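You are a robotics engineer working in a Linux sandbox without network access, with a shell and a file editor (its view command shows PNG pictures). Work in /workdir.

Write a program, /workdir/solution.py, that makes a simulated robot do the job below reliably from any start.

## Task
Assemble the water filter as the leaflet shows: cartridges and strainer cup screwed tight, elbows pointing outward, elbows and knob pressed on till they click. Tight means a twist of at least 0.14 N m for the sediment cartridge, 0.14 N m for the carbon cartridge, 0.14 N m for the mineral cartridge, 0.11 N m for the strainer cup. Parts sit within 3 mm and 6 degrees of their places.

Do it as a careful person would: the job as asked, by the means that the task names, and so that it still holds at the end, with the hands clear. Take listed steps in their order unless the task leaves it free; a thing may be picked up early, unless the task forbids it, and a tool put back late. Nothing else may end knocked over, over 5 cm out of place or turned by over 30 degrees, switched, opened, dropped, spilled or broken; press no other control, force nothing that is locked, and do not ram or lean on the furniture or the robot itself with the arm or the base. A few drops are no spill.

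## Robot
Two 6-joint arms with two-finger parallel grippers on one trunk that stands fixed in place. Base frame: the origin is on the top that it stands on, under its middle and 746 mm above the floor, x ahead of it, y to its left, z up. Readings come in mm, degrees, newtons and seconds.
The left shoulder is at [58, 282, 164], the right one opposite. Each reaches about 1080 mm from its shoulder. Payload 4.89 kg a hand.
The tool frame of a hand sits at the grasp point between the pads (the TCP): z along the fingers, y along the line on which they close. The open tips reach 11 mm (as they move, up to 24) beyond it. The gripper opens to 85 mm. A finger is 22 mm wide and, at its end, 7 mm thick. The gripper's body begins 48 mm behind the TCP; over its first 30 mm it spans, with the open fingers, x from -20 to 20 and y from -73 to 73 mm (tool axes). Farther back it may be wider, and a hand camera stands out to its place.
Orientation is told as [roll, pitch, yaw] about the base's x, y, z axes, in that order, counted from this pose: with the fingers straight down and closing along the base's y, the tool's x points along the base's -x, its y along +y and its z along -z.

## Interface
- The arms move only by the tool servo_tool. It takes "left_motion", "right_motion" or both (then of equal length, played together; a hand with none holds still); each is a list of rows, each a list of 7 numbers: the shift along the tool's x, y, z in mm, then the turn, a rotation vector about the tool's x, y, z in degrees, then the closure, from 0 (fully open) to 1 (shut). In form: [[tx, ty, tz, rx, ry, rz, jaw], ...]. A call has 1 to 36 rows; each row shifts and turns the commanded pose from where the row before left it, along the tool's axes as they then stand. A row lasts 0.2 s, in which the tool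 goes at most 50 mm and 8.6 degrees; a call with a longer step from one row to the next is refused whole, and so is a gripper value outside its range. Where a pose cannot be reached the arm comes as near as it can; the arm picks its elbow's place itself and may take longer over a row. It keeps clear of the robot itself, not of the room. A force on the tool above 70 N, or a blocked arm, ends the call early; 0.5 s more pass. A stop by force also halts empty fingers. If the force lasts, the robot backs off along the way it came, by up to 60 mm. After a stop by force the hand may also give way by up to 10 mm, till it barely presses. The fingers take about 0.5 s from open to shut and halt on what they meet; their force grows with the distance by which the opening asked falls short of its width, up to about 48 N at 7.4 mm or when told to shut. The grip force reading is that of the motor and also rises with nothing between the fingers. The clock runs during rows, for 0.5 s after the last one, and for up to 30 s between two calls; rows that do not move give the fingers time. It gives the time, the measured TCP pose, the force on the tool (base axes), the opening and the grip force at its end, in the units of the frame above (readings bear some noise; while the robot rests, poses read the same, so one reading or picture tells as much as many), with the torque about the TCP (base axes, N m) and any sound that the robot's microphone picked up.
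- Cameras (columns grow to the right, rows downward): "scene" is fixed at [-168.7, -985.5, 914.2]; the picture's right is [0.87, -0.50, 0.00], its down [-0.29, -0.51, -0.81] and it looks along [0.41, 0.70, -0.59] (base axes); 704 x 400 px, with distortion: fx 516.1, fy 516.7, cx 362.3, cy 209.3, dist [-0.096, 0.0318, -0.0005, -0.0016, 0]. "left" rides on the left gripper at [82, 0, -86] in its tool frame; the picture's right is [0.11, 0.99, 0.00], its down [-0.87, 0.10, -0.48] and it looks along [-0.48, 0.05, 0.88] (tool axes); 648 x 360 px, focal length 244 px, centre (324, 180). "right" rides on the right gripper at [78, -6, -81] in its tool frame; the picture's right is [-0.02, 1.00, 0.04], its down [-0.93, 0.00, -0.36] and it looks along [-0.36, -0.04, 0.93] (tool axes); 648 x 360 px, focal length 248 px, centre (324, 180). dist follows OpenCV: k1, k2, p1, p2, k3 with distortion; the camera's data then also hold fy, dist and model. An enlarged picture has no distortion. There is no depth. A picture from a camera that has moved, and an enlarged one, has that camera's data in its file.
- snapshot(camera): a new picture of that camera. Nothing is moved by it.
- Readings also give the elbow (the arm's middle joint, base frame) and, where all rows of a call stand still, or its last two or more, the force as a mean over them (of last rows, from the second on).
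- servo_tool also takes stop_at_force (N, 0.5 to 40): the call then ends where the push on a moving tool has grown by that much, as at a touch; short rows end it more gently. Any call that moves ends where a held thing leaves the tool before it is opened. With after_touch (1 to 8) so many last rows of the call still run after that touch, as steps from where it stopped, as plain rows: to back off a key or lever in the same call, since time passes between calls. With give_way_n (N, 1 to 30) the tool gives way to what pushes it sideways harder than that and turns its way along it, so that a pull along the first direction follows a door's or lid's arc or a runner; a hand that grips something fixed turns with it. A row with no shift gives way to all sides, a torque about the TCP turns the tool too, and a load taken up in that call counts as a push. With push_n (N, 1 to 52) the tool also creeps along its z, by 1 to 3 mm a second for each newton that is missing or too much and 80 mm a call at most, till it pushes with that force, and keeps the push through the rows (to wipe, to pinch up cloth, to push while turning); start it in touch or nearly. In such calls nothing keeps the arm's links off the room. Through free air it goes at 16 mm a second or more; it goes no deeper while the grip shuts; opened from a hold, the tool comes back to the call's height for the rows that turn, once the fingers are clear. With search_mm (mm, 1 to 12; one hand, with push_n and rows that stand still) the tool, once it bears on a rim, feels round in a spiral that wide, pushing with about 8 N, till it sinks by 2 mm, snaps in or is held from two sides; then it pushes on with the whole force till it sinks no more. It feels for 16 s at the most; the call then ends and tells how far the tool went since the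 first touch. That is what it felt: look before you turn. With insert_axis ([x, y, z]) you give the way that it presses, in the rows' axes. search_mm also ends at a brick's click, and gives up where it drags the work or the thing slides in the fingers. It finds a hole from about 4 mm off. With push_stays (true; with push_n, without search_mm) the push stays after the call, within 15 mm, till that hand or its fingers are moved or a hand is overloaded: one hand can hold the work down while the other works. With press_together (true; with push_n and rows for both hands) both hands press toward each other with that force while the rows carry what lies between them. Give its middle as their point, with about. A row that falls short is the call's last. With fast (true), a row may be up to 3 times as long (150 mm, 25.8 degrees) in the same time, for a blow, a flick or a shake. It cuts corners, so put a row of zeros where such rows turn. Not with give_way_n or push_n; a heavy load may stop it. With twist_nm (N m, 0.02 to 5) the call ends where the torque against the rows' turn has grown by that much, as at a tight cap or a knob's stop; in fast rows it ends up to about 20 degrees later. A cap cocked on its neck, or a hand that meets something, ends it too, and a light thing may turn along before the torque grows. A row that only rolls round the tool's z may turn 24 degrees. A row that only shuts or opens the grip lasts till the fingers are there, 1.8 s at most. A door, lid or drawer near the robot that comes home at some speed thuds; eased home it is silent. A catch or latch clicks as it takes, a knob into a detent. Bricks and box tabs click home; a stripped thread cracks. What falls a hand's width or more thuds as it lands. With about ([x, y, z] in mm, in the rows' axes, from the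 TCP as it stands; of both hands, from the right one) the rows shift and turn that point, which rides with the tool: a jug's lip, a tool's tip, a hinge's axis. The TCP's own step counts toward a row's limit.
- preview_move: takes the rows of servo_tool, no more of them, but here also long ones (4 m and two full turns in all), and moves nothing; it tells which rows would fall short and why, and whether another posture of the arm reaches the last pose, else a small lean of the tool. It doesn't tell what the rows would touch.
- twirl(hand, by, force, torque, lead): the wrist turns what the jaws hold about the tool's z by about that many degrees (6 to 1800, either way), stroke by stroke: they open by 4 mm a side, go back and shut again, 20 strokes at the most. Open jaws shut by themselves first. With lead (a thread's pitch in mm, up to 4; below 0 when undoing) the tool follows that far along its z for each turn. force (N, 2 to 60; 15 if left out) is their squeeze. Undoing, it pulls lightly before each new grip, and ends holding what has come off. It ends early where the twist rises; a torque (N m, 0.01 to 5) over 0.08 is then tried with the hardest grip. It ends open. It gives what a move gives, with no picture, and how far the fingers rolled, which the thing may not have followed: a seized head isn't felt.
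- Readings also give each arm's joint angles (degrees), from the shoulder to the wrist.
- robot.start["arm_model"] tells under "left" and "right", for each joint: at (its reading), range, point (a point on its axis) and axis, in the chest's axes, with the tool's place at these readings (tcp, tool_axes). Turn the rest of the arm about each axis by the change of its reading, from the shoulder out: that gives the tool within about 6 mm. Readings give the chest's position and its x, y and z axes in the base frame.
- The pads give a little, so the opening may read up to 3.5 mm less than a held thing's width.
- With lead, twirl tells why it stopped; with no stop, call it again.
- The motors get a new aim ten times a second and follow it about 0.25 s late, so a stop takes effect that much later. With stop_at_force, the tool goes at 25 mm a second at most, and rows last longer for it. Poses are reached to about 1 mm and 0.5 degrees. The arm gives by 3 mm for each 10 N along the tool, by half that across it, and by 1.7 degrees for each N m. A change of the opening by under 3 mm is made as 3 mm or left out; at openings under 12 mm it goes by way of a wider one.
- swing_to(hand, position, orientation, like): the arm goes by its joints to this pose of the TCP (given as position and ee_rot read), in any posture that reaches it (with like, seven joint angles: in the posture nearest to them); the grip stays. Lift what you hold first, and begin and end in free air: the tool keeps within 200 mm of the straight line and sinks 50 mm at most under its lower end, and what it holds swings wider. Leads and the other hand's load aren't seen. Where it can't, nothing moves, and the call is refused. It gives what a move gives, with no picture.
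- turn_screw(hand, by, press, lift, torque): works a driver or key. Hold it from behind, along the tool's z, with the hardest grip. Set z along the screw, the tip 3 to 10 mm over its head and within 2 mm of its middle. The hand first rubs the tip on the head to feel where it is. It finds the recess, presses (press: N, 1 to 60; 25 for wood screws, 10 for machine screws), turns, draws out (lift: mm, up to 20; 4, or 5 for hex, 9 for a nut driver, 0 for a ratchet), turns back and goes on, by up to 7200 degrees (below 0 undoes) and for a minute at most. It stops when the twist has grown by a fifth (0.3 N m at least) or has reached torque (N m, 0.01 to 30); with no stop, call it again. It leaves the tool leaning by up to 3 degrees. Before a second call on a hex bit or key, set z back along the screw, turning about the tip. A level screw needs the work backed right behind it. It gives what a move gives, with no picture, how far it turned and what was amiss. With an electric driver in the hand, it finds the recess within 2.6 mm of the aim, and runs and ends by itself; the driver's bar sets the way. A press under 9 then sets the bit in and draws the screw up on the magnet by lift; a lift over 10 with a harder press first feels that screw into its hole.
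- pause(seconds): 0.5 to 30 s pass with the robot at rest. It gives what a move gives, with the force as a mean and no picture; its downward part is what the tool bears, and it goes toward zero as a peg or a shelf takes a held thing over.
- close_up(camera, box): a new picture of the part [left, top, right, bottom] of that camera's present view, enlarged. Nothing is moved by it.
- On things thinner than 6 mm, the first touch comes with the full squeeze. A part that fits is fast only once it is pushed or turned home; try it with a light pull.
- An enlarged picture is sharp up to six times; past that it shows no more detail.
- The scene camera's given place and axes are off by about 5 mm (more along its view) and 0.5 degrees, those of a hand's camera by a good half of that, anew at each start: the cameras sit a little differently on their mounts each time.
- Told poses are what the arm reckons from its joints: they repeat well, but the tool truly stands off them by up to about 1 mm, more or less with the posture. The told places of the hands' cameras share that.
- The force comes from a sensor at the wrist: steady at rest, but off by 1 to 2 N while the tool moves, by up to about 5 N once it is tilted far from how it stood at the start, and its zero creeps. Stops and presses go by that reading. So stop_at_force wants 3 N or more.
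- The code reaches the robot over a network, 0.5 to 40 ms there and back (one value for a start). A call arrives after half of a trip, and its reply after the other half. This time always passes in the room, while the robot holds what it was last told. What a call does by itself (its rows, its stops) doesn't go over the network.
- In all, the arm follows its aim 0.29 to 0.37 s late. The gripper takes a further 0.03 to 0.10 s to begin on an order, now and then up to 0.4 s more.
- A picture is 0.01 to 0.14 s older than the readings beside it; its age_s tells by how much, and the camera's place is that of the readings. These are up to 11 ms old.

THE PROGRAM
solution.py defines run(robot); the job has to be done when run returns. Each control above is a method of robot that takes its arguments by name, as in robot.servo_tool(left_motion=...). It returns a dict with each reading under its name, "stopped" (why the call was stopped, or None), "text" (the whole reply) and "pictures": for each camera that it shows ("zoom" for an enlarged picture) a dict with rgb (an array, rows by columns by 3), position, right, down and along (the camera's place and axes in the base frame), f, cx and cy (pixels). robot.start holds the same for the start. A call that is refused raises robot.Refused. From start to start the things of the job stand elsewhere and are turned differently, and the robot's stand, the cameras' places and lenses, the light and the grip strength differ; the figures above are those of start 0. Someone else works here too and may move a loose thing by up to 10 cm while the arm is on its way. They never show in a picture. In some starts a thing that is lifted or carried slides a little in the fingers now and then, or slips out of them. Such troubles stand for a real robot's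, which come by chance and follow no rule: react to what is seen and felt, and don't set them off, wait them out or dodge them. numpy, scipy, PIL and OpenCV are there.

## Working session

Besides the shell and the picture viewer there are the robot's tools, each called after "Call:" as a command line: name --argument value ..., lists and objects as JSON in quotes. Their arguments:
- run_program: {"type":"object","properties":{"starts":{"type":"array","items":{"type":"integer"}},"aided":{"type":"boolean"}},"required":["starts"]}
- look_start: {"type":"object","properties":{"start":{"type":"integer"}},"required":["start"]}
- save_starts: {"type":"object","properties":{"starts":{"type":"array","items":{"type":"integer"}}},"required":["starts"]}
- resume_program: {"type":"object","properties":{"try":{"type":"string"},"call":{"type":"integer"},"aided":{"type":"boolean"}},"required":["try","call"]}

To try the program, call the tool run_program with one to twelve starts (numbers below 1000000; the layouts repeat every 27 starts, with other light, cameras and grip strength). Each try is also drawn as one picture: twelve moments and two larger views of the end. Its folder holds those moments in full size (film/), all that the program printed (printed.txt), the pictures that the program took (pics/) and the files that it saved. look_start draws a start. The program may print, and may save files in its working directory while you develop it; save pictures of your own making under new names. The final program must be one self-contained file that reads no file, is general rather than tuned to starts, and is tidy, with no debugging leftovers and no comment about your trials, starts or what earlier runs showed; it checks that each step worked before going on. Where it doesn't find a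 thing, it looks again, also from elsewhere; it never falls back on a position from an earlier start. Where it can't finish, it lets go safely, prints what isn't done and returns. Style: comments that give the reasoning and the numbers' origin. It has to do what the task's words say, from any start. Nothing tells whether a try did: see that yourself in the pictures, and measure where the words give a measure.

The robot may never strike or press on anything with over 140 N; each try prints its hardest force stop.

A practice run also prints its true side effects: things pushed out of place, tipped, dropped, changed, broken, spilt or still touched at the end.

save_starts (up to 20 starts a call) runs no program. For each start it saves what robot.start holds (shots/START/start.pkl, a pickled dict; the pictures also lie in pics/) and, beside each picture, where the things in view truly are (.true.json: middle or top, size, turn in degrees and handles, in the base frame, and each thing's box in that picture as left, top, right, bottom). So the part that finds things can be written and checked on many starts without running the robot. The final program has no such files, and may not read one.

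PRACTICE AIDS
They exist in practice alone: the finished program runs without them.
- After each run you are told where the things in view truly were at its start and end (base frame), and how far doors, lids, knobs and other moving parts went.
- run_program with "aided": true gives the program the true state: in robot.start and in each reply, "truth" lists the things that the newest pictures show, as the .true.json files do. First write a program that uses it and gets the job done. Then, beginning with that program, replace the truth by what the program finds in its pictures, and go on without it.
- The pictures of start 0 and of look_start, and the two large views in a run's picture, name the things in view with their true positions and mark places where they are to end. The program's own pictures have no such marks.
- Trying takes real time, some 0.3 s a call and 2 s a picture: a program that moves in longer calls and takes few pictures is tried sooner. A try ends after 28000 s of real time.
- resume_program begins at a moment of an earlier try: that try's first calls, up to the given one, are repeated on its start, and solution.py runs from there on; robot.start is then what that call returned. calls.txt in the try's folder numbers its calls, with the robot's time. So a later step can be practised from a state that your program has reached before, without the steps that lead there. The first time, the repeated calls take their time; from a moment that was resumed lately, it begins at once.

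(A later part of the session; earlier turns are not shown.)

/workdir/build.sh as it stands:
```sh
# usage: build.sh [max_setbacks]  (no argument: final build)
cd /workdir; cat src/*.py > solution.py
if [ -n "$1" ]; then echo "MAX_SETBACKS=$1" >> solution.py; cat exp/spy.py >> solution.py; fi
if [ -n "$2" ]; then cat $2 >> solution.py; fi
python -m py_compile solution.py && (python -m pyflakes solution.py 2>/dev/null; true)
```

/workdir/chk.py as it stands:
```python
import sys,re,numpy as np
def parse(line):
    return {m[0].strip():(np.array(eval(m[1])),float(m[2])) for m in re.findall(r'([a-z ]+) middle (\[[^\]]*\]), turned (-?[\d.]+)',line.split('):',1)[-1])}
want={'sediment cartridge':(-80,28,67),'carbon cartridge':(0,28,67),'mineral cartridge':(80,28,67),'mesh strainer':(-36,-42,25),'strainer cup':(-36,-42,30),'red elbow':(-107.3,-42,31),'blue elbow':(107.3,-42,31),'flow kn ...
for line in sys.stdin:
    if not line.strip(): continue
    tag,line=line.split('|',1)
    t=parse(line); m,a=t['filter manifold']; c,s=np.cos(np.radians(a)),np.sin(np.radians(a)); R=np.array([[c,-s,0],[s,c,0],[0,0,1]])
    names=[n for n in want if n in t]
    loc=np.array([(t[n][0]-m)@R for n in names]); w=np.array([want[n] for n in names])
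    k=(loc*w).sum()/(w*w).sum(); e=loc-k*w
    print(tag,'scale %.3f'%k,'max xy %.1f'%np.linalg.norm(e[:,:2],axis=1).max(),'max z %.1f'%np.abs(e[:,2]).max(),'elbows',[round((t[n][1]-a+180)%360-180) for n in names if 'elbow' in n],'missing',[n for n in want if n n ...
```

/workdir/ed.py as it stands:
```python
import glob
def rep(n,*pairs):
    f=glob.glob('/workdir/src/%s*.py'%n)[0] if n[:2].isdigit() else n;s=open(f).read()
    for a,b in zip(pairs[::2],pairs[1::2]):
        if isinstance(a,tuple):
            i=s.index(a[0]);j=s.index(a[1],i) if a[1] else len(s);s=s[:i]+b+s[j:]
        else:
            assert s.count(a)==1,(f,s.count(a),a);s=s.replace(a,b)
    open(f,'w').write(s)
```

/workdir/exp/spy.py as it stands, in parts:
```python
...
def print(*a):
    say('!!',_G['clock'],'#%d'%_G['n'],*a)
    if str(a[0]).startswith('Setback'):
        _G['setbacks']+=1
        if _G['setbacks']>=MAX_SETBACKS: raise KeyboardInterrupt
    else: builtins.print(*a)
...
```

View /tmp/o.png

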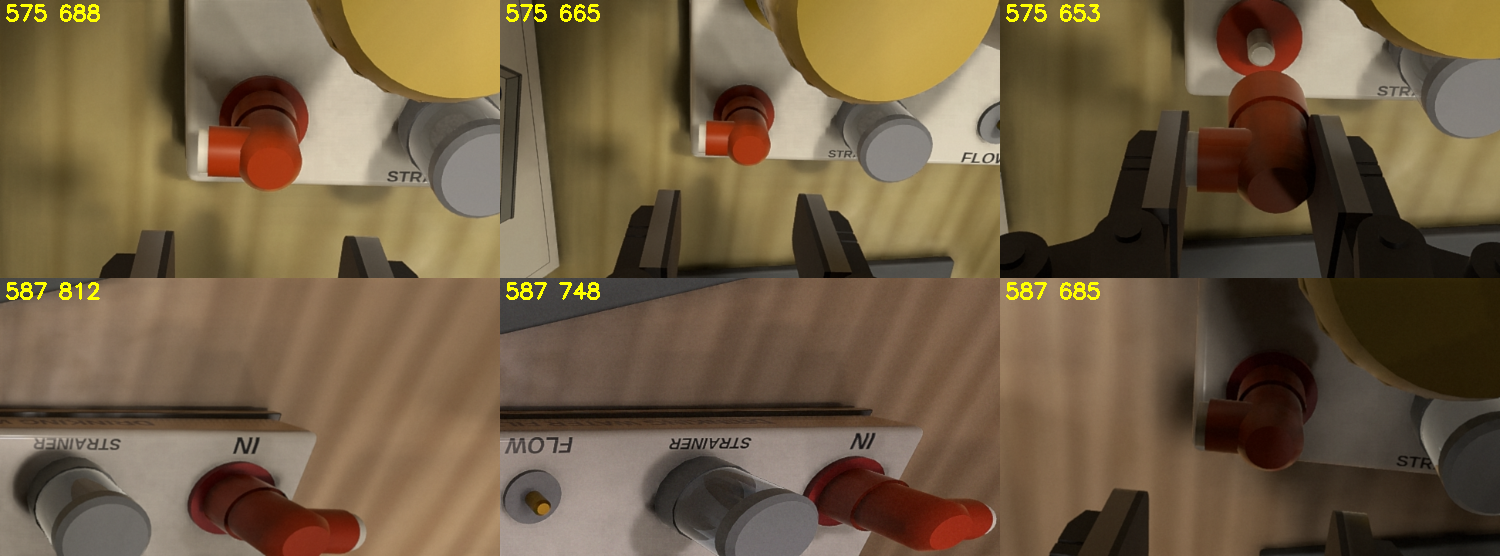

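```bash
cd /workdir; python - <<'EOF'
from ed import rep
rep('60','''if "passed its limit" in reply["text"]:''','''if "passed its limit" in (reply.get("stopped") or ""):''')
EOF
sh build.sh; cp -r src old/src_v11; cp solution.py old/solution_v11.py; tail -4 solution.py
```

```text
    except Setback as setback:
        print(f"The arms stay where they are: {setback}.")
    missing = ", ".join(part.name for part in fitter.table.loose())
    print(f"Not done: {missing}." if missing else "The filter is assembled.")
```

Call:
run_program --starts '[594,597,600,603,606,609]'

```text
start 594: the program ran to its end; ended at 1266 s after 709 calls; force stops 0; side effects: none; picture: runs/060_start594/film.png
truly, at the start (base frame, mm): filter manifold middle [309.0, -2.0, 20.0], turned -70.0 degrees; mesh strainer middle [475.0, -176.0, 11.0], turned 179.0 degrees; sediment cartridge middle [324.0, 240.0, 28.0], turned 23.0 degrees; carbon cartridge middle [422.0, 214.0, 28.0], turned -57.0 degrees; mineral cartridge middle [220.0, 213.0, 61.0], turned -12.0 degrees; strainer cup middle [299.0, -188.0, 21.0], turned 100.0 degrees; red elbow middle [465.0, -276.0, 5.0], turned -78.0 degrees; blue elbow middle [396.0, -221.0, 14.0], turned 94.0 degrees; flow knob middle [247.0, -242.0, 17.0], turned 75.0 degrees; water filter leaflet middle [591.0, 4.0, 127.0], turned -86.0 degrees; fittings board middle [330.0, -255.0, 3.0], turned -86.0 degrees; cartridge board middle [305.0, 219.0, 3.0], turned -86.0 degrees
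truly, at the end (base frame, mm): filter manifold middle [309.0, -2.0, 20.0], turned -70.0 degrees; mesh strainer middle [256.0, 19.0, 46.0], turned -153.0 degrees; sediment cartridge middle [308.0, 86.0, 90.0], turned 136.0 degrees; carbon cartridge middle [336.0, 8.0, 90.0], turned 176.0 degrees; mineral cartridge middle [364.0, -70.0, 90.0], turned -161.0 degrees; strainer cup middle [255.0, 19.0, 52.0], turned -153.0 degrees; red elbow middle [230.0, 88.0, 53.0], turned -70.0 degrees; blue elbow middle [305.0, -121.0, 53.0], turned -70.0 degrees; flow knob middle [280.0, -52.0, 46.0], turned 124.0 degrees
The filter is assembled.

start 597: the program ran to its end; ended at 1813 s after 1041 calls; force stops 0; side effects: none; picture: runs/060_start597/film.png
truly, at the start (base frame, mm): filter manifold middle [290.0, 2.0, 20.0], turned 81.0 degrees; mesh strainer middle [276.0, -278.0, 20.0], turned 119.0 degrees; sediment cartridge middle [174.0, 224.0, 28.0], turned 76.0 degrees; carbon cartridge middle [274.0, 297.0, 28.0], turned 103.0 degrees; mineral cartridge middle [390.0, 217.0, 28.0], turned 179.0 degrees; strainer cup middle [223.0, -161.0, 21.0], turned -17.0 degrees; red elbow middle [280.0, -225.0, 14.0], turned -125.0 degrees; blue elbow middle [357.0, -281.0, 6.0], turned 16.0 degrees; flow knob middle [136.0, -278.0, 17.0], turned 165.0 degrees; water filter leaflet middle [539.0, 48.0, 128.0], turned -97.0 degrees; fittings board middle [217.0, -222.0, 4.0], turned -97.0 degrees; cartridge board middle [284.0, 251.0, 4.0], turned -89.0 degrees
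truly, at the end (base frame, mm): filter manifold middle [289.0, 2.0, 20.0], turned 82.0 degrees; mesh strainer middle [325.0, -40.0, 45.0], turned 138.0 degrees; sediment cartridge middle [250.0, -73.0, 87.0], turned 126.0 degrees; carbon cartridge middle [261.0, 6.0, 87.0], turned -93.0 degrees; mineral cartridge middle [273.0, 85.0, 87.0], turned 156.0 degrees; strainer cup middle [325.0, -40.0, 50.0], turned -104.0 degrees; blue elbow middle [345.0, 102.0, 51.0], turned 84.0 degrees; flow knob middle [335.0, 31.0, 45.0], turned 159.0 degrees
Setback: stopped in row 8 (left hand): the held thing left the tool; the commanded pose is now the measured one.
Setback: the mineral cartridge is not where it was thought to be.
Setback: stopped in row 5 (right hand): the held thing left the tool; the commanded pose is now the measured one.
The filter is assembled.

start 600: the program ran to its end; ended at 1218 s after 712 calls; force stops 0; side effects: none; picture: runs/060_start600/film.png
truly, at the start (base frame, mm): filter manifold middle [310.0, -25.0, 18.0], turned -12.0 degrees; mesh strainer middle [466.0, -255.0, 18.0], turned 47.0 degrees; sediment cartridge middle [291.0, 234.0, 59.0], turned 32.0 degrees; carbon cartridge middle [370.0, 206.0, 27.0], turned 31.0 degrees; mineral cartridge middle [176.0, 115.0, 17.0], turned -113.0 degrees; strainer cup middle [321.0, -192.0, 19.0], turned -63.0 degrees; red elbow middle [513.0, -224.0, 3.0], turned 157.0 degrees; blue elbow middle [508.0, -275.0, 3.0], turned 124.0 degrees; flow knob middle [246.0, -251.0, 5.0], turned 7.0 degrees; water filter leaflet middle [595.0, 136.0, 124.0], turned -81.0 degrees; fittings board middle [377.0, -247.0, 1.0], turned -93.0 degrees; cartridge board middle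 [291.0, 234.0, 1.0], turned -80.0 degrees
truly, at the end (base frame, mm): filter manifold middle [310.0, -25.0, 18.0], turned -12.0 degrees; mesh strainer middle [264.0, -60.0, 45.0], turned 76.0 degrees; sediment cartridge middle [234.0, 22.0, 89.0], turned 35.0 degrees; carbon cartridge middle [316.0, 4.0, 89.0], turned 104.0 degrees; mineral cartridge middle [399.0, -14.0, 89.0], turned 140.0 degrees; strainer cup middle [263.0, -60.0, 50.0], turned -81.0 degrees; red elbow middle [190.0, -44.0, 51.0], turned -13.0 degrees; blue elbow middle [412.0, -92.0, 51.0], turned -12.0 degrees; flow knob middle [338.0, -76.0, 45.0], turned 24.0 degrees
The filter is assembled.

start 603: the program ran to its end; ended at 1316 s after 735 calls; force stops 0; side effects: none; picture: runs/060_start603/film.png
truly, at the start (base frame, mm): filter manifold middle [294.0, 21.0, 24.0], turned 177.0 degrees; mesh strainer middle [283.0, -200.0, 24.0], turned -113.0 degrees; sediment cartridge middle [310.0, 207.0, 32.0], turned 176.0 degrees; carbon cartridge middle [446.0, 271.0, 31.0], turned 180.0 degrees; mineral cartridge middle [199.0, 211.0, 28.0], turned 118.0 degrees; strainer cup middle [425.0, -234.0, 20.0], turned 97.0 degrees; red elbow middle [372.0, -268.0, 18.0], turned 109.0 degrees; blue elbow middle [324.0, -145.0, 15.0], turned -44.0 degrees; flow knob middle [237.0, -250.0, 21.0], turned 17.0 degrees; water filter leaflet middle [580.0, -20.0, 133.0], turned -101.0 degrees; fittings board middle [283.0, -220.0, 8.0], turned -95.0 degrees; cartridge board middle [346.0, 239.0, 8.0], turned -86.0 degrees
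truly, at the end (base frame, mm): filter manifold middle [293.0, 20.0, 24.0], turned 177.0 degrees; mesh strainer middle [330.0, 59.0, 48.0], turned -85.0 degrees; sediment cartridge middle [369.0, -11.0, 89.0], turned 58.0 degrees; carbon cartridge middle [292.0, -7.0, 89.0], turned -118.0 degrees; mineral cartridge middle [215.0, -3.0, 89.0], turned 42.0 degrees; strainer cup middle [330.0, 59.0, 53.0], turned 109.0 degrees; red elbow middle [399.0, 56.0, 54.0], turned 177.0 degrees; blue elbow middle [192.0, 66.0, 54.0], turned 177.0 degrees; flow knob middle [260.0, 63.0, 48.0], turned 44.0 degrees
The filter is assembled.

start 606: the program ran to its end; ended at 1355 s after 799 calls; force stops 0; side effects: none; picture: runs/060_start606/film.png
truly, at the start (base frame, mm): filter manifold middle [251.0, -28.0, 21.0], turned -14.0 degrees; mesh strainer middle [411.0, -231.0, 12.0], turned -83.0 degrees; sediment cartridge middle [310.0, 181.0, 26.0], turned -24.0 degrees; carbon cartridge middle [401.0, 193.0, 28.0], turned 148.0 degrees; mineral cartridge middle [202.0, 257.0, 58.0], turned -55.0 degrees; strainer cup middle [308.0, -254.0, 21.0], turned 157.0 degrees; red elbow middle [377.0, -159.0, 6.0], turned -19.0 degrees; blue elbow middle [391.0, -285.0, 10.0], turned 56.0 degrees; flow knob middle [175.0, -277.0, 18.0], turned 136.0 degrees; water filter leaflet middle [571.0, -97.0, 129.0], turned -93.0 degrees; cartridge board middle [303.0, 238.0, 5.0], turned -94.0 degrees; fittings board middle [274.0, -254.0, 5.0], turned -88.0 degrees
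truly, at the end (base frame, mm): filter manifold middle [260.0, -30.0, 21.0], turned -16.0 degrees; mesh strainer middle [216.0, -59.0, 45.0], turned -48.0 degrees; sediment cartridge middle [193.0, 16.0, 85.0], turned -59.0 degrees; carbon cartridge middle [267.0, -4.0, 85.0], turned 77.0 degrees; mineral cartridge middle [341.0, -25.0, 85.0], turned 165.0 degrees; strainer cup middle [216.0, -60.0, 50.0], turned -6.0 degrees; red elbow middle [149.0, -41.0, 51.0], turned -16.0 degrees; blue elbow middle [348.0, -97.0, 51.0], turned -16.0 degrees; flow knob middle [282.0, -78.0, 45.0], turned -172.0 degrees
The filter is assembled.

start 609: the program ran to its end; ended at 1246 s after 726 calls; force stops 0; side effects: none; picture: runs/060_start609/film.png
truly, at the start (base frame, mm): filter manifold middle [316.0, -1.0, 22.0], turned 157.0 degrees; mesh strainer middle [377.0, -193.0, 22.0], turned -78.0 degrees; sediment cartridge middle [277.0, 209.0, 30.0], turned 134.0 degrees; carbon cartridge middle [381.0, 224.0, 30.0], turned 133.0 degrees; mineral cartridge middle [160.0, 213.0, 30.0], turned 178.0 degrees; strainer cup middle [459.0, -186.0, 13.0], turned -76.0 degrees; red elbow middle [409.0, -267.0, 17.0], turned -33.0 degrees; blue elbow middle [459.0, -235.0, 7.0], turned -72.0 degrees; flow knob middle [250.0, -249.0, 19.0], turned -62.0 degrees; water filter leaflet middle [567.0, 34.0, 129.0], turned -84.0 degrees; cartridge board middle [273.0, 238.0, 5.0], turned -77.0 degrees; fittings board middle [327.0, -236.0, 5.0], turned -85.0 degrees
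truly, at the end (base frame, mm): filter manifold middle [315.0, -1.0, 22.0], turned 157.0 degrees; mesh strainer middle [366.0, 24.0, 48.0], turned -52.0 degrees; sediment cartridge middle [380.0, -61.0, 92.0], turned 20.0 degrees; carbon cartridge middle [303.0, -28.0, 92.0], turned -143.0 degrees; mineral cartridge middle [227.0, 5.0, 92.0], turned 5.0 degrees; strainer cup middle [367.0, 24.0, 54.0], turned -24.0 degrees; red elbow middle [435.0, -5.0, 55.0], turned 156.0 degrees; blue elbow middle [230.0, 83.0, 55.0], turned 157.0 degrees; flow knob middle [298.0, 54.0, 48.0], turned -31.0 degrees
The filter is assembled.
```

```bash
cd /workdir; python chk.py <<'EOF'
594|filter manifold middle [309.0, -2.0, 20.0], turned -70.0 degrees; mesh strainer middle [256.0, 19.0, 46.0], turned -153.0 degrees; sediment cartridge middle [308.0, 86.0, 90.0], turned 136.0 degrees; carbon cartridge middle [336.0, 8.0, 90.0], turned 176.0 degrees; mineral cartridge middle [364.0, -70.0, 90.0], turned -161.0 degrees; strainer cup middle [255.0, 19.0, 52.0], turned -153.0 degrees; red elbow middle [230.0, 88.0, 53.0], turned -70.0 degrees; blue elbow middle [305.0, -121.0, 53.0], turned -70.0 degrees; flow knob middle [280.0, -52.0, 46.0], turned 124.0 degrees
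597|filter manifold middle [289.0, 2.0, 20.0], turned 82.0 degrees; mesh strainer middle [325.0, -40.0, 45.0], turned 138.0 degrees; sediment cartridge middle [250.0, -73.0, 87.0], turned 126.0 degrees; carbon cartridge middle [261.0, 6.0, 87.0], turned -93.0 degrees; mineral cartridge middle [273.0, 85.0, 87.0], turned 156.0 degrees; strainer cup middle [325.0, -40.0, 50.0], turned -104.0 degrees; blue elbow middle [345.0, 102.0, 51.0], turned 84.0 degrees; flow knob middle [335.0, 31.0, 45.0], turned 159.0 degrees
600|filter manifold middle [310.0, -25.0, 18.0], turned -12.0 degrees; mesh strainer middle [264.0, -60.0, 45.0], turned 76.0 degrees; sediment cartridge middle [234.0, 22.0, 89.0], turned 35.0 degrees; carbon cartridge middle [316.0, 4.0, 89.0], turned 104.0 degrees; mineral cartridge middle [399.0, -14.0, 89.0], turned 140.0 degrees; strainer cup middle [263.0, -60.0, 50.0], turned -81.0 degrees; red elbow middle [190.0, -44.0, 51.0], turned -13.0 degrees; blue elbow middle [412.0, -92.0, 51.0], turned -12.0 degrees; flow knob middle [338.0, -76.0, 45.0], turned 24.0 degrees
603|filter manifold middle [293.0, 20.0, 24.0], turned 177.0 degrees; mesh strainer middle [330.0, 59.0, 48.0], turned -85.0 degrees; sediment cartridge middle [369.0, -11.0, 89.0], turned 58.0 degrees; carbon cartridge middle [292.0, -7.0, 89.0], turned -118.0 degrees; mineral cartridge middle [215.0, -3.0, 89.0], turned 42.0 degrees; strainer cup middle [330.0, 59.0, 53.0], turned 109.0 degrees; red elbow middle [399.0, 56.0, 54.0], turned 177.0 degrees; blue elbow middle [192.0, 66.0, 54.0], turned 177.0 degrees; flow knob middle [260.0, 63.0, 48.0], turned 44.0 degrees
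606|filter manifold middle [260.0, -30.0, 21.0], turned -16.0 degrees; mesh strainer middle [216.0, -59.0, 45.0], turned -48.0 degrees; sediment cartridge middle [193.0, 16.0, 85.0], turned -59.0 degrees; carbon cartridge middle [267.0, -4.0, 85.0], turned 77.0 degrees; mineral cartridge middle [341.0, -25.0, 85.0], turned 165.0 degrees; strainer cup middle [216.0, -60.0, 50.0], turned -6.0 degrees; red elbow middle [149.0, -41.0, 51.0], turned -16.0 degrees; blue elbow middle [348.0, -97.0, 51.0], turned -16.0 degrees; flow knob middle [282.0, -78.0, 45.0], turned -172.0 degrees
609|filter manifold middle [315.0, -1.0, 22.0], turned 157.0 degrees; mesh strainer middle [366.0, 24.0, 48.0], turned -52.0 degrees; sediment cartridge middle [380.0, -61.0, 92.0], turned 20.0 degrees; carbon cartridge middle [303.0, -28.0, 92.0], turned -143.0 degrees; mineral cartridge middle [227.0, 5.0, 92.0], turned 5.0 degrees; strainer cup middle [367.0, 24.0, 54.0], turned -24.0 degrees; red elbow middle [435.0, -5.0, 55.0], turned 156.0 degrees; blue elbow middle [230.0, 83.0, 55.0], turned 157.0 degrees; flow knob middle [298.0, 54.0, 48.0], turned -31.0 degrees
EOF
cmp solution.py old/solution_v11.py && echo same
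```

```text
594 scale 1.039 max xy 1.3 max z 0.8 elbows [0, 0] missing []
597 scale 0.997 max xy 0.9 max z 0.2 elbows [2] missing ['red elbow']
600 scale 1.057 max xy 0.9 max z 0.6 elbows [-1, 0] missing []
603 scale 0.968 max xy 0.9 max z 0.2 elbows [0, 0] missing []
606 scale 0.960 max xy 1.2 max z 0.3 elbows [0, 0] missing []
609 scale 1.042 max xy 0.9 max z 0.7 elbows [-1, 0] missing []
same
```

Call:
run_program --starts '[612,615,618,619,620,638]'

```text
start 612: the program ran to its end; ended at 3311 s after 1859 calls; force stops 0; side effects: none; picture: runs/061_start612/film.png
truly, at the start (base frame, mm): filter manifold middle [387.0, 41.0, 15.0], turned -90.0 degrees; mesh strainer middle [496.0, -113.0, 6.0], turned 12.0 degrees; sediment cartridge middle [341.0, 223.0, 19.0], turned -142.0 degrees; carbon cartridge middle [380.0, 329.0, 23.0], turned 27.0 degrees; mineral cartridge middle [228.0, 227.0, 23.0], turned 85.0 degrees; strainer cup middle [377.0, -242.0, 16.0], turned -35.0 degrees; red elbow middle [413.0, -195.0, 10.0], turned 160.0 degrees; blue elbow middle [497.0, -162.0, 1.0], turned 18.0 degrees; flow knob middle [263.0, -260.0, 12.0], turned 175.0 degrees; fittings board middle [352.0, -193.0, -1.0], turned -91.0 degrees; water filter leaflet middle [619.0, 82.0, 124.0], turned -84.0 degrees; cartridge board middle [284.0, 283.0, -1.0], turned -74.0 degrees
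truly, at the end (base frame, mm): filter manifold middle [387.0, 42.0, 15.0], turned -90.0 degrees; mesh strainer middle [496.0, -113.0, 6.0], turned 12.0 degrees; sediment cartridge middle [414.0, 119.0, 80.0], turned 32.0 degrees; carbon cartridge middle [163.0, 407.0, 14.0], turned 155.0 degrees; mineral cartridge middle [228.0, 227.0, 23.0], turned 85.0 degrees; strainer cup middle [377.0, -242.0, 16.0], turned -35.0 degrees; red elbow middle [413.0, -195.0, 10.0], turned 160.0 degrees; blue elbow middle [497.0, -162.0, 1.0], turned 18.0 degrees; flow knob middle [263.0, -260.0, 12.0], turned 175.0 degrees
Setback: stopped in row 7 (left hand): the held thing left the tool; the commanded pose is now the measured one.
Not done: carbon cartridge, mineral cartridge, mesh strainer, strainer cup, red elbow, blue elbow, flow knob.

start 615: the program ran to its end; ended at 1759 s after 1058 calls; force stops 0; side effects: none; picture: runs/061_start615/film.png
truly, at the start (base frame, mm): filter manifold middle [271.0, 31.0, 19.0], turned 154.0 degrees; mesh strainer middle [179.0, -147.0, 19.0], turned 61.0 degrees; sediment cartridge middle [199.0, 221.0, 57.0], turned 19.0 degrees; carbon cartridge middle [375.0, 270.0, 26.0], turned 134.0 degrees; mineral cartridge middle [257.0, 254.0, 57.0], turned 85.0 degrees; strainer cup middle [335.0, -95.0, 10.0], turned -119.0 degrees; red elbow middle [337.0, -221.0, 13.0], turned 6.0 degrees; blue elbow middle [361.0, -130.0, 4.0], turned -117.0 degrees; flow knob middle [183.0, -234.0, 16.0], turned 35.0 degrees; water filter leaflet middle [541.0, 10.0, 127.0], turned -95.0 degrees; fittings board middle [251.0, -217.0, 2.0], turned -91.0 degrees; cartridge board middle [257.0, 254.0, 2.0], turned -77.0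 degrees
truly, at the end (base frame, mm): filter manifold middle [270.0, 31.0, 19.0], turned 154.0 degrees; mesh strainer middle [320.0, 52.0, 43.0], turned 77.0 degrees; sediment cartridge middle [329.0, -28.0, 84.0], turned 31.0 degrees; carbon cartridge middle [258.0, 6.0, 84.0], turned 77.0 degrees; mineral cartridge middle [188.0, 40.0, 84.0], turned 58.0 degrees; strainer cup middle [320.0, 52.0, 48.0], turned -140.0 degrees; red elbow middle [383.0, 22.0, 49.0], turned 154.0 degrees; blue elbow middle [194.0, 113.0, 49.0], turned 154.0 degrees; flow knob middle [256.0, 83.0, 43.0], turned 59.0 degrees
Setback: stopped in row 7 (right hand): the held thing left the tool; the commanded pose is now the measured one.
Setback: stopped in row 5 (left hand): the held thing left the tool; the commanded pose is now the measured one.
The filter is assembled.

start 618: the program ran to its end; ended at 1316 s after 822 calls; force stops 0; side effects: none; picture: runs/061_start618/film.png
truly, at the start (base frame, mm): filter manifold middle [299.0, 83.0, 23.0], turned -84.0 degrees; mesh strainer middle [257.0, -82.0, 14.0], turned -15.0 degrees; sediment cartridge middle [377.0, 366.0, 31.0], turned 59.0 degrees; carbon cartridge middle [361.0, 245.0, 22.0], turned -107.0 degrees; mineral cartridge middle [273.0, 354.0, 31.0], turned -138.0 degrees; strainer cup middle [352.0, -145.0, 24.0], turned 24.0 degrees; red elbow middle [251.0, -130.0, 19.0], turned 126.0 degrees; blue elbow middle [414.0, -81.0, 13.0], turned -163.0 degrees; flow knob middle [249.0, -206.0, 20.0], turned 44.0 degrees; water filter leaflet middle [586.0, 128.0, 131.0], turned -84.0 degrees; cartridge board middle [269.0, 312.0, 7.0], turned -81.0 degrees; fittings board middle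 [329.0, -169.0, 7.0], turned -86.0 degrees
truly, at the end (base frame, mm): filter manifold middle [299.0, 83.0, 23.0], turned -83.0 degrees; mesh strainer middle [253.0, 115.0, 48.0], turned 53.0 degrees; sediment cartridge middle [317.0, 167.0, 91.0], turned 119.0 degrees; carbon cartridge middle [327.0, 87.0, 91.0], turned 134.0 degrees; mineral cartridge middle [336.0, 7.0, 91.0], turned -2.0 degrees; strainer cup middle [253.0, 114.0, 54.0], turned 87.0 degrees; red elbow middle [244.0, 186.0, 55.0], turned -83.0 degrees; blue elbow middle [270.0, -29.0, 55.0], turned -83.0 degrees; flow knob middle [261.0, 42.0, 49.0], turned 69.0 degrees
The filter is assembled.

start 619: the program ran to its end; ended at 1513 s after 917 calls; force stops 0; side effects: none; picture: runs/061_start619/film.png
truly, at the start (base frame, mm): filter manifold middle [340.0, 46.0, 23.0], turned 2.0 degrees; mesh strainer middle [382.0, -140.0, 23.0], turned 79.0 degrees; sediment cartridge middle [269.0, 160.0, 21.0], turned 64.0 degrees; carbon cartridge middle [476.0, 177.0, 21.0], turned 124.0 degrees; mineral cartridge middle [202.0, 249.0, 63.0], turned 141.0 degrees; strainer cup middle [219.0, -69.0, 14.0], turned -42.0 degrees; red elbow middle [459.0, -219.0, 7.0], turned -168.0 degrees; blue elbow middle [470.0, -151.0, 13.0], turned -146.0 degrees; flow knob middle [296.0, -198.0, 19.0], turned 21.0 degrees; water filter leaflet middle [608.0, -37.0, 129.0], turned -84.0 degrees; fittings board middle [329.0, -193.0, 6.0], turned -83.0 degrees; cartridge board middle [304.0, 285.0, 6.0], turned -77.0 degrees
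truly, at the end (base frame, mm): filter manifold middle [340.0, 48.0, 23.0], turned 2.0 degrees; mesh strainer middle [306.0, 3.0, 48.0], turned 102.0 degrees; sediment cartridge middle [257.0, 73.0, 92.0], turned -162.0 degrees; carbon cartridge middle [339.0, 76.0, 92.0], turned -164.0 degrees; mineral cartridge middle [421.0, 80.0, 92.0], turned -114.0 degrees; strainer cup middle [305.0, 3.0, 54.0], turned 16.0 degrees; red elbow middle [232.0, 0.0, 55.0], turned 1.0 degrees; blue elbow middle [452.0, 9.0, 55.0], turned 2.0 degrees; flow knob middle [379.0, 6.0, 48.0], turned 32.0 degrees
Setback: the strainer cup is not where it was thought to be.
Setback: the blue elbow is not where it was thought to be.
The filter is assembled.

start 620: the program ran to its end; ended at 1862 s after 1134 calls; force stops 0; side effects: none; picture: runs/061_start620/film.png
truly, at the start (base frame, mm): filter manifold middle [327.0, 29.0, 20.0], turned 167.0 degrees; mesh strainer middle [449.0, -225.0, 11.0], turned -75.0 degrees; sediment cartridge middle [329.0, 235.0, 24.0], turned -24.0 degrees; carbon cartridge middle [417.0, 270.0, 25.0], turned 69.0 degrees; mineral cartridge middle [200.0, 241.0, 25.0], turned -14.0 degrees; strainer cup middle [422.0, -149.0, 21.0], turned -122.0 degrees; red elbow middle [350.0, -101.0, 14.0], turned -44.0 degrees; blue elbow middle [375.0, -211.0, 14.0], turned -145.0 degrees; flow knob middle [278.0, -187.0, 17.0], turned -11.0 degrees; water filter leaflet middle [595.0, 64.0, 127.0], turned -95.0 degrees; fittings board middle [320.0, -164.0, 3.0], turned -92.0 degrees; cartridge board middle [279.0, 304.0, 3.0], turned -91.0 degrees
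truly, at the end (base frame, mm): filter manifold middle [327.0, 29.0, 20.0], turned 167.0 degrees; mesh strainer middle [372.0, 62.0, 45.0], turned -39.0 degrees; sediment cartridge middle [399.0, -17.0, 88.0], turned -49.0 degrees; carbon cartridge middle [320.0, 1.0, 88.0], turned -45.0 degrees; mineral cartridge middle [241.0, 20.0, 88.0], turned -40.0 degrees; strainer cup middle [372.0, 62.0, 51.0], turned 19.0 degrees; blue elbow middle [230.0, 96.0, 52.0], turned 167.0 degrees; flow knob middle [301.0, 79.0, 46.0], turned 16.0 degrees
Setback: stopped in row 6 (left hand): the held thing left the tool; the commanded pose is now the measured one.
Setback: the fingers missed the blue elbow.
The filter is assembled.

start 638: the program ran to its end; ended at 1499 s after 844 calls; force stops 0; side effects: none; picture: runs/061_start638/film.png
truly, at the start (base frame, mm): filter manifold middle [252.0, 28.0, 13.0], turned -180.0 degrees; mesh strainer middle [297.0, -240.0, 13.0], turned -86.0 degrees; sediment cartridge middle [309.0, 190.0, 21.0], turned 9.0 degrees; carbon cartridge middle [373.0, 360.0, 12.0], turned -88.0 degrees; mineral cartridge middle [53.0, 249.0, 12.0], turned -24.0 degrees; strainer cup middle [268.0, -120.0, 6.0], turned 76.0 degrees; red elbow middle [359.0, -227.0, 0.0], turned 126.0 degrees; blue elbow middle [358.0, -275.0, 0.0], turned -93.0 degrees; water filter leaflet middle [530.0, -38.0, 123.0], turned -98.0 degrees; fittings board middle [219.0, -223.0, -2.0], turned -96.0 degrees
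truly, at the end (base frame, mm): filter manifold middle [255.0, 33.0, 13.0], turned -179.0 degrees; mesh strainer middle [288.0, 71.0, 36.0], turned -45.0 degrees; sediment cartridge middle [329.0, 8.0, 75.0], turned 164.0 degrees; carbon cartridge middle [255.0, 7.0, 75.0], turned -79.0 degrees; mineral cartridge middle [181.0, 6.0, 75.0], turned -24.0 degrees; strainer cup middle [288.0, 72.0, 41.0], turned 29.0 degrees; red elbow middle [353.0, 73.0, 42.0], turned -179.0 degrees; blue elbow middle [155.0, 70.0, 42.0], turned -178.0 degrees; flow knob middle [221.0, 71.0, 37.0], turned -49.0 degrees
Setback: stopped in row 8 (left hand): the held thing left the tool; the commanded pose is now the measured one.
The filter is assembled.
```

View /workdir/runs/061_start612/film.png

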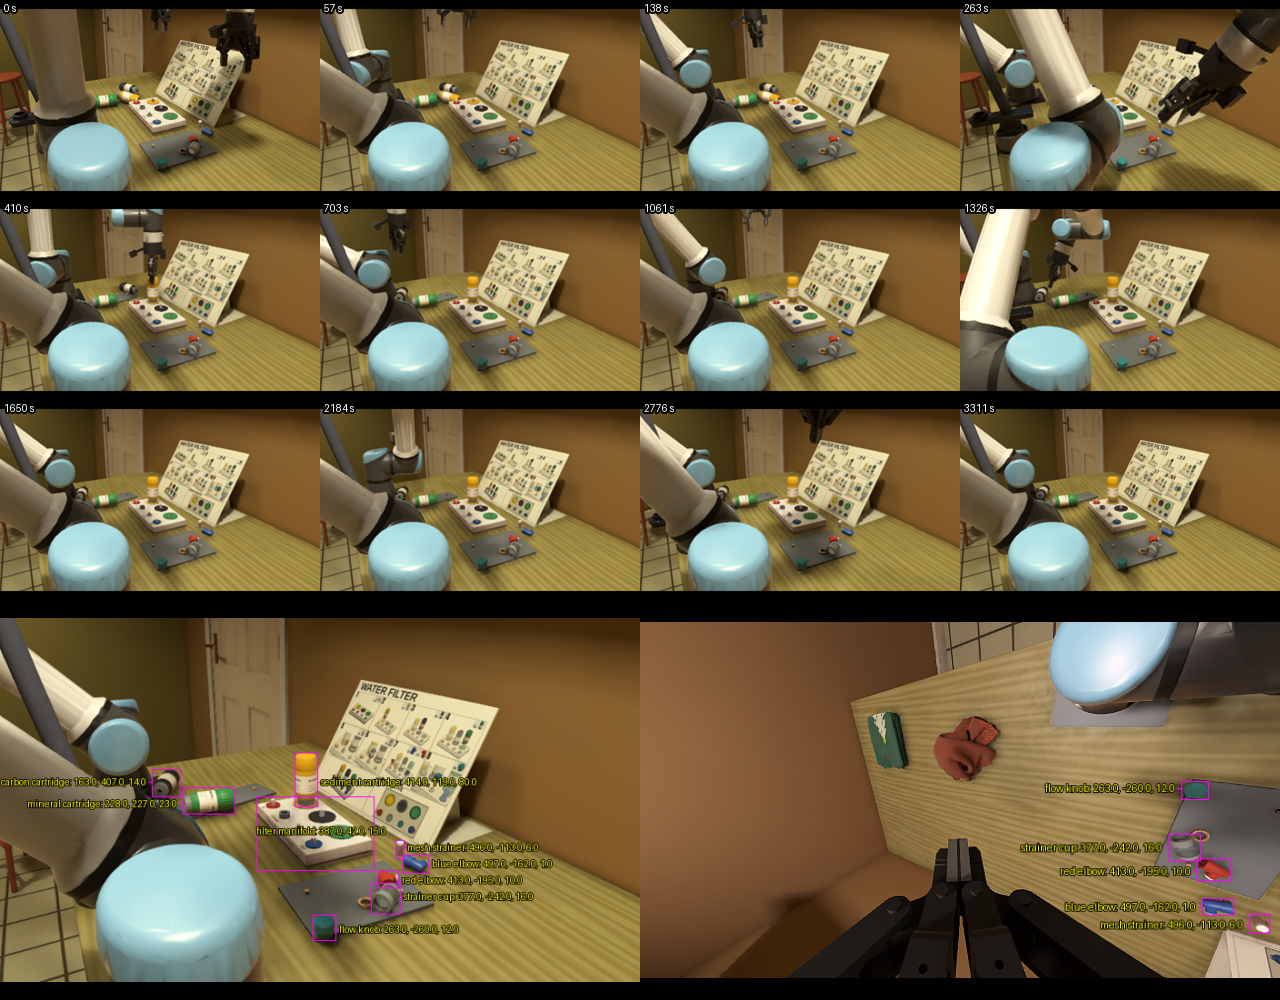

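```bash
cd /workdir; python - <<'EOF'
prev=0;out=[]
for l in open('runs/061_start612/calls.txt'):
    n,t,_,c=l.split()[:4]; t=float(t)
    s={'servo_tool':'S','close_up':'c','preview_move':'p'}.get(c,c)
    if 200<int(n)<520: out.append((f'[{n}]' if int(n)%20==0 else '')+(f'{t-prev:.0f} ' if s=='S' else s))
    prev=t
print(''.join(out))
EOF
sed -n '/^class Planner/,$p' src/50_plan.py
```

```text
p3 6 cc1 4 2 2 p6 2 cc2 4 1 2 2 [220]p6 2 cc1 4 1 2 p2 1 cccccc2 2 [240]2 6 2 8 5 2 9 2 2 8 5 1 6 1 1 1 6 1 2 c[260]ccccccc2 p3 6 cc1 4 1 2 p2 1 [280]2 2 p4 ccp4 ccccccp3 cccc[300]ccp2 ccccccp4 p6 cccccc[320]p3 ccccccp2 ccccccp4 p4 [340]cp5 cp4 cp3 1 p7 7 c1 4 1 3 1 1 [360]2 2 p8 1 p3 ccp4 ccccccp3 c[380]cccccp2 ccccccp4 p4 ccc[400]cccp3 ccccccp2 ccccccp[420]4 p4 cp5 cp5 cp4 1 p7 6 c1 4 1 [440]2 1 1 2 2 p8 1 p3 ccp4 cccccc[460]p3 ccccccp2 ccccccp4 p4 [480]ccccccp3 ccccccp2 cccc[500]ccp4 p4 cp5 cp5 cp3 1 p7 6 c
class Planner:
    """Finds the next move for one part. Only a part that stands can be taken from above and
    mounted, so any other is first stood up on a free place, or laid where that can be done."""

    def __init__(self, table, lenses, part, deadline=math.inf):
        self.table, self.lenses, self.part, self.deadline = table, lenses, part, deadline
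        self.rooms, self.outlooks, self.dead_ends = {}, {}, collections.Counter()
        near = "left" if table.things[part].middle()[1] > 0 else "right"
        self.stances = [(hand, swivel) for swivel in (0, 35, -60) for hand in (near, OTHER[near])]

    def places(self):
        return {hand: list(itertools.islice(self.free_places(hand), 8)) for hand in HANDS}

    def room(self, stance, margin):
        if time.process_time() > self.deadline:
            raise TimeoutError
        if (stance, margin) not in self.rooms:
            self.rooms[stance, margin] = Room(stance[0], self.table.obstacles(self.part, margin),
                                              self.lenses, resting_joints(stance[1]))
        return self.rooms[stance, margin]

    def clearance(self, places, *without):
        things = Obstacles(self.table.solids(self.part, *without) + mast())
        return np.minimum(things.distances(places + 5 * Z).min(axis=0),
                          Obstacles(self.table.walls()).distances(places).min(axis=0) - 120)

    def free_places(self, hand):
        """Places on the table or between the pegs of the cartridges' board, out of the shoulders'
        swing. Roomy and near ones come first, and those far from the table's left end: that is
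        only about 600 mm from the manifold, and a part that slips out may roll half as far."""
        table, thing, board = self.table, self.table.things[self.part], BOARDS[0]
        places = lattice(range(200, 601, 20), range(-100, 521, 20), [table.height()]) @ MIRROR[hand]
        clear = self.clearance(places)
        if board in table.things:
            on_board = table.things[board].at(lattice([-12, 0, 12], [-40, 40], [BOARD_TOP]))
            places, clear = np.r_[places, on_board], np.r_[clear, self.clearance(on_board, board)]
        way = np.linalg.norm(places - thing.middle(), axis=1)
        outward = np.maximum(places[:, 1] - table.things[MANIFOLD].frame[1, 3] - 200, 0)
        from_shoulder = np.linalg.norm((np.abs(places) - ARM_ROOT)[:, :2], axis=1)
        worth = np.minimum(clear, 100) - 0.1 * way - 0.7 * outward
        worth[(clear < 42) | (from_shoulder < 265)] = -FAR
        if thing.lean() < 10:
            worth[way < 70] = -FAR  # standing it where it stands would gain nothing
        while worth.max() > -FAR:
            place = places[worth.argmax()]
            yield place
            worth[np.linalg.norm(places - place, axis=1) < 70] = -FAR

    def placings(self, thing, stance, grip, lean):
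        """Frames in which a part so held can be set down at this lean, the least turned first."""
        up, room = upward(self.part, grip.hold[2, :3], lean), self.room(stance, 8)
        hand = room.gripper(grip.opening)
        lowest = (carry(inverse(grip.hold), hand[:, :3]) @ up - hand[:, 3]).min()
        if lowest < thing.scale * (self.part.surface @ up).min() + LEAST_GAP:
            return
        turn = turn_onto(thing.frame[:3, :3] @ up, Z) @ thing.frame[:3, :3]
        for place in self.places[stance[0]]:
            for yaw in sorted(range(-180, 180, 30), key=abs):
                frame = shifted(thing.resting(rot(Z, yaw) @ turn), place)
                hovering = thing.moved_to(shifted(frame, 7 * Z))
                if room.obstacles.gap(hovering.balls()) > 3 and grip.fits_in(room, frame):
                    yield frame

    def takes(self, thing, grips, stance, margin):
        room = self.room(stance, margin)
        return (grip for grip in grips
                if grip.fits_in(room, thing.frame) and grip.passes_over(thing, room))

    def seatings(self, grip, stance):
        """The frames in which a part so held can be seated. Best are those that put the camera in
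        front of the manifold, where it sees most of it."""
        seat, front = self.table.seated(self.part).frame, -self.table.things[MANIFOLD].frame[:3, 1]
        goals = [seat @ pose(rot(Z, yaw))
                 for yaw in (range(0, 360, 10) if self.part.spout is None else [0])]
        goals.sort(key=lambda goal: -grip.tool(goal)[:3, 0] @ front)
        return (goal for goal in goals if grip.narrowed().fits_in(self.room(stance, 0), goal))

    def mountings(self, thing, margin, slack):
        def roll(move):
            return np.ptp([joints_for(move.hand, move.grip.tool(frame))[5]
                           for frame in (thing.frame, move.goal)])

        for stance in self.stances:
            moves = [Move("mount", thing, stance, grip, goal)
                     for grip in self.takes(thing, top_grips(thing, slack), stance, margin)
                     for goal in itertools.islice(self.seatings(grip, stance), 1)]
            yield from filter(self.has_route, sorted(moves, key=roll))

    def leads_on(self, thing, lean):
        """Whether a part set down like this could be taken further, with room to spare."""
        key = tuple(np.round(thing.frame, 1).ravel())
        if key not in self.outlooks:
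            self.outlooks[key] = any(self.mountings(thing, 8, 6) if lean == STANDING
                                     else self.puttings(thing, 8, 6, STANDING))
        return self.outlooks[key]

    def shortlists(self, thing, grips, margin):
        """For each stance, the grips that leave room for the gripper: a test that they share."""
        def has_room(grip):
            hand = self.room(self.stances[0], margin).gripper(grip.opening)
            return things.gap(np.c_[carry(grip.tool(thing.frame), hand[:, :3]), hand[:, 3]], 2) > 1

        things = Obstacles(self.table.obstacles(self.part, margin))
        return zip(self.stances, itertools.tee(filter(has_room, grips), len(self.stances)))

    def puttings(self, thing, margin, slack, lean):
        for stance, grips in self.shortlists(thing, slanted_grips(thing, slack, lean), margin):
            for grip in self.takes(thing, grips, stance, margin):
                for goal in self.placings(thing, stance, grip, lean):
                    move = Move("put", thing, stance, grip, goal)
                    if self.leads_on(squared(thing.moved_to(goal)), lean) and self.has_route(move):
                        yield move
                        break

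    def clearings(self, thing):
        """Moves that take a loose neighbour out of the way."""
        near = Obstacles(thing.solids())
        others = [other for shape, other in self.table.things.items()
                  if other is not thing and shape in self.table.loose()
                  and near.gap(other.balls()) < 28]
        for allowance, other in itertools.product(ALLOWANCES[:-1], others):
            planner = Planner(self.table, self.lenses, other.shape, self.deadline)
            for lean in (STANDING, LYING):
                yield from planner.puttings(other, *allowance, lean)

    def can_slide(self, thing, goal):
        """Whether the thing would keep clear of all others, or only graze what is near already.
        It rides over what is as flat as the manifold's discs."""
        others = Obstacles(self.table.obstacles(self.part))
        gaps = np.array([others.distances(thing.moved_to(frame).surface() + 3 * Z).min(axis=1)
                         for frame in straight(thing.frame, goal, 8, 3)])
        return np.all(gaps > np.minimum(gaps[0], 1.5) - 1)

    def slidings(self, thing, grips, goal):
        for stance, shortlist in self.shortlists(thing, grips, 0):
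            for grip in self.takes(thing, shortlist, stance, 0):
                if all(grip.fits_in(self.room(stance, 0), frame)
                       for frame in straight(thing.frame, goal, 12, 5)[1:]):
                    yield Move("slide", thing, stance, grip, goal)
                    break

    def pushes(self, distances):
        """Some run just along the manifold's sides, the only way out of a groove beside it."""
        directions = spokes(16) @ self.table.things[MANIFOLD].frame[:3, :3].T
        return [distance * direction for distance in distances for direction in directions]

    def nudges(self, thing, pushes):
        for push in pushes:
            yield from self.slidings(thing, shoves(thing, push), shifted(thing.frame, push))

    def freeings(self, thing):
        """Pushes that take a part away from what keeps the fingers from getting round it."""
        def frees(push):
            pushed = thing.moved_to(shifted(thing.frame, push))
            return self.can_slide(thing, pushed.frame) and any(
                any(self.takes(pushed, grips, stance, 4)) for stance in self.stances[:2])

        grips = list(itertools.islice(slanted_grips(thing, 6, LYING), 40))
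        if not frees(0 * X):
            yield from self.nudges(thing, filter(frees, self.pushes((25, 45, 80, 140, 200))))

    def last_resorts(self, thing):
        """Any push, since the part will then lie otherwise; rather a clear one, away from the
        nearest tall things. Chance has a say too, lest a vain push be made over and over."""
        def drawback(push):
            crowding = np.exp(-others.distances([thing.middle() + push + 20 * Z]) / 40).sum()
            is_blocked = not self.can_slide(thing, shifted(thing.frame, push))
            return is_blocked, crowding * DICE.uniform(1, 1.5)

        others = Obstacles(self.table.solids(self.part, *BOARDS) + mast())
        yield from self.nudges(thing, sorted(self.pushes((12, 25, 45, 80)), key=drawback))

    def has_route(self, move):
        """Whether the hand finds its way from its rest to the part, on with it, and back. A search
        that fails takes long, so after two the hand is written off for this errand."""
        grip, frames, stance = move.grip, (move.thing.frame, move.goal), (move.hand, move.swivel)
        errand = (stance, *(tuple(frame[:2, 3] // 50) for frame in frames))
        if self.dead_ends[errand] >= 2:
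            return False
        lifted = [joints_for(move.hand, shifted(grip.tool(frame), LIFT * Z)) for frame in frames]
        waiting = [joints_for(move.hand, grip.tool(frame, HOVER)) for frame in frames]
        room = self.room(stance, 0)
        found = (any(room.routes(*lifted, grip.width, move.thing.moved_to(grip.hold).balls()))
                 and all(any(room.routes(resting_joints(), end, grip.opening)) for end in waiting))
        self.dead_ends[errand] += not found
        return found

    def moves(self):
        """Room round the fingers counts for more than saving a move. Each kind of move gets a
        minute of thought; one that exists is mostly found within seconds."""
        thing, searches = self.table.things[self.part], []
        for margin, slack in ALLOWANCES:
            if margin < 0:
                searches += [self.clearings(thing), self.freeings(thing)]
            if thing.lean() < 10:
                searches.append(self.mountings(thing, margin, slack))
            searches += [self.puttings(thing, margin, slack, lean) for lean in (STANDING, LYING)]
        for search in [*searches, self.last_resorts(thing)]:
            self.deadline = time.process_time() + 60
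            with contextlib.suppress(TimeoutError):
                yield from search


def leaves_room(table, lenses, frame, reserve):
    """Whether a hand gets at every port with the manifold in this frame, even if the work should
    nudge it by `reserve` toward the robot's post."""
    model, frame = Table(), shifted(frame, -reserve * unit(frame[:3, 3] * [1, 1, 0]))
    model.things = {shape: thing for shape, thing in table.things.items() if shape is LEAFLET}
    model.mounted, model.surveyed = list(PARTS), True
    model.note(table.things[MANIFOLD].moved_to(frame))
    while model.mounted:
        planner = Planner(model, lenses, model.mounted.pop())
        thing = model.things.pop(planner.part)
        if not any(any(planner.takes(thing, top_grips(thing, 3), stance, 0))
                   for stance in planner.stances):
            return False
    return True


def manifold_slides(table, lenses):
    """Moves that make room by drawing the manifold a little way by one of its studs. It stays well
    within the 50 mm by which a thing may end out of place."""
    base, planner, handles = table.things[MANIFOLD], Planner(table, lenses, MANIFOLD), []
    for x, y, radius, *_ in STUDS:
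        stud, width = base.at((x, y, DECK + DISC)), 2 * radius * base.scale
        tools = [pose(rot(Z, yaw) @ DOWN, stud + (2.5 + tip_reach(width)) * Z)
                 for yaw in sorted(range(0, 360, 30), key=lambda yaw: abs(yaw - 180))]
        grips = [Grip(inverse(tool) @ base.frame, width, 5) for tool in tools]
        if any(any(planner.takes(base, grips, stance, 0)) for stance in planner.stances):
            handles.append((stud, grips))
    for distance, (stud, grips), way in itertools.product(range(10, 66, 5), handles, spokes(24)):
        # Drawn off its middle it also turns, against the friction of its corners, 150 mm out.
        lever = (stud - base.frame[:3, 3]) * [1, 1, 0]
        yaw = np.degrees(distance * np.cross(lever, way)[2] / (150 ** 2 + lever @ lever))
        goal = shifted(turned(base.frame, rot(Z, yaw), stud), distance * way)
        if (np.linalg.norm(goal[:3, 3] - base.frame[:3, 3]) < 42 and planner.can_slide(base, goal)
                and leaves_room(table, lenses, goal, 8)):
            yield from planner.slidings(base, grips, goal)
```

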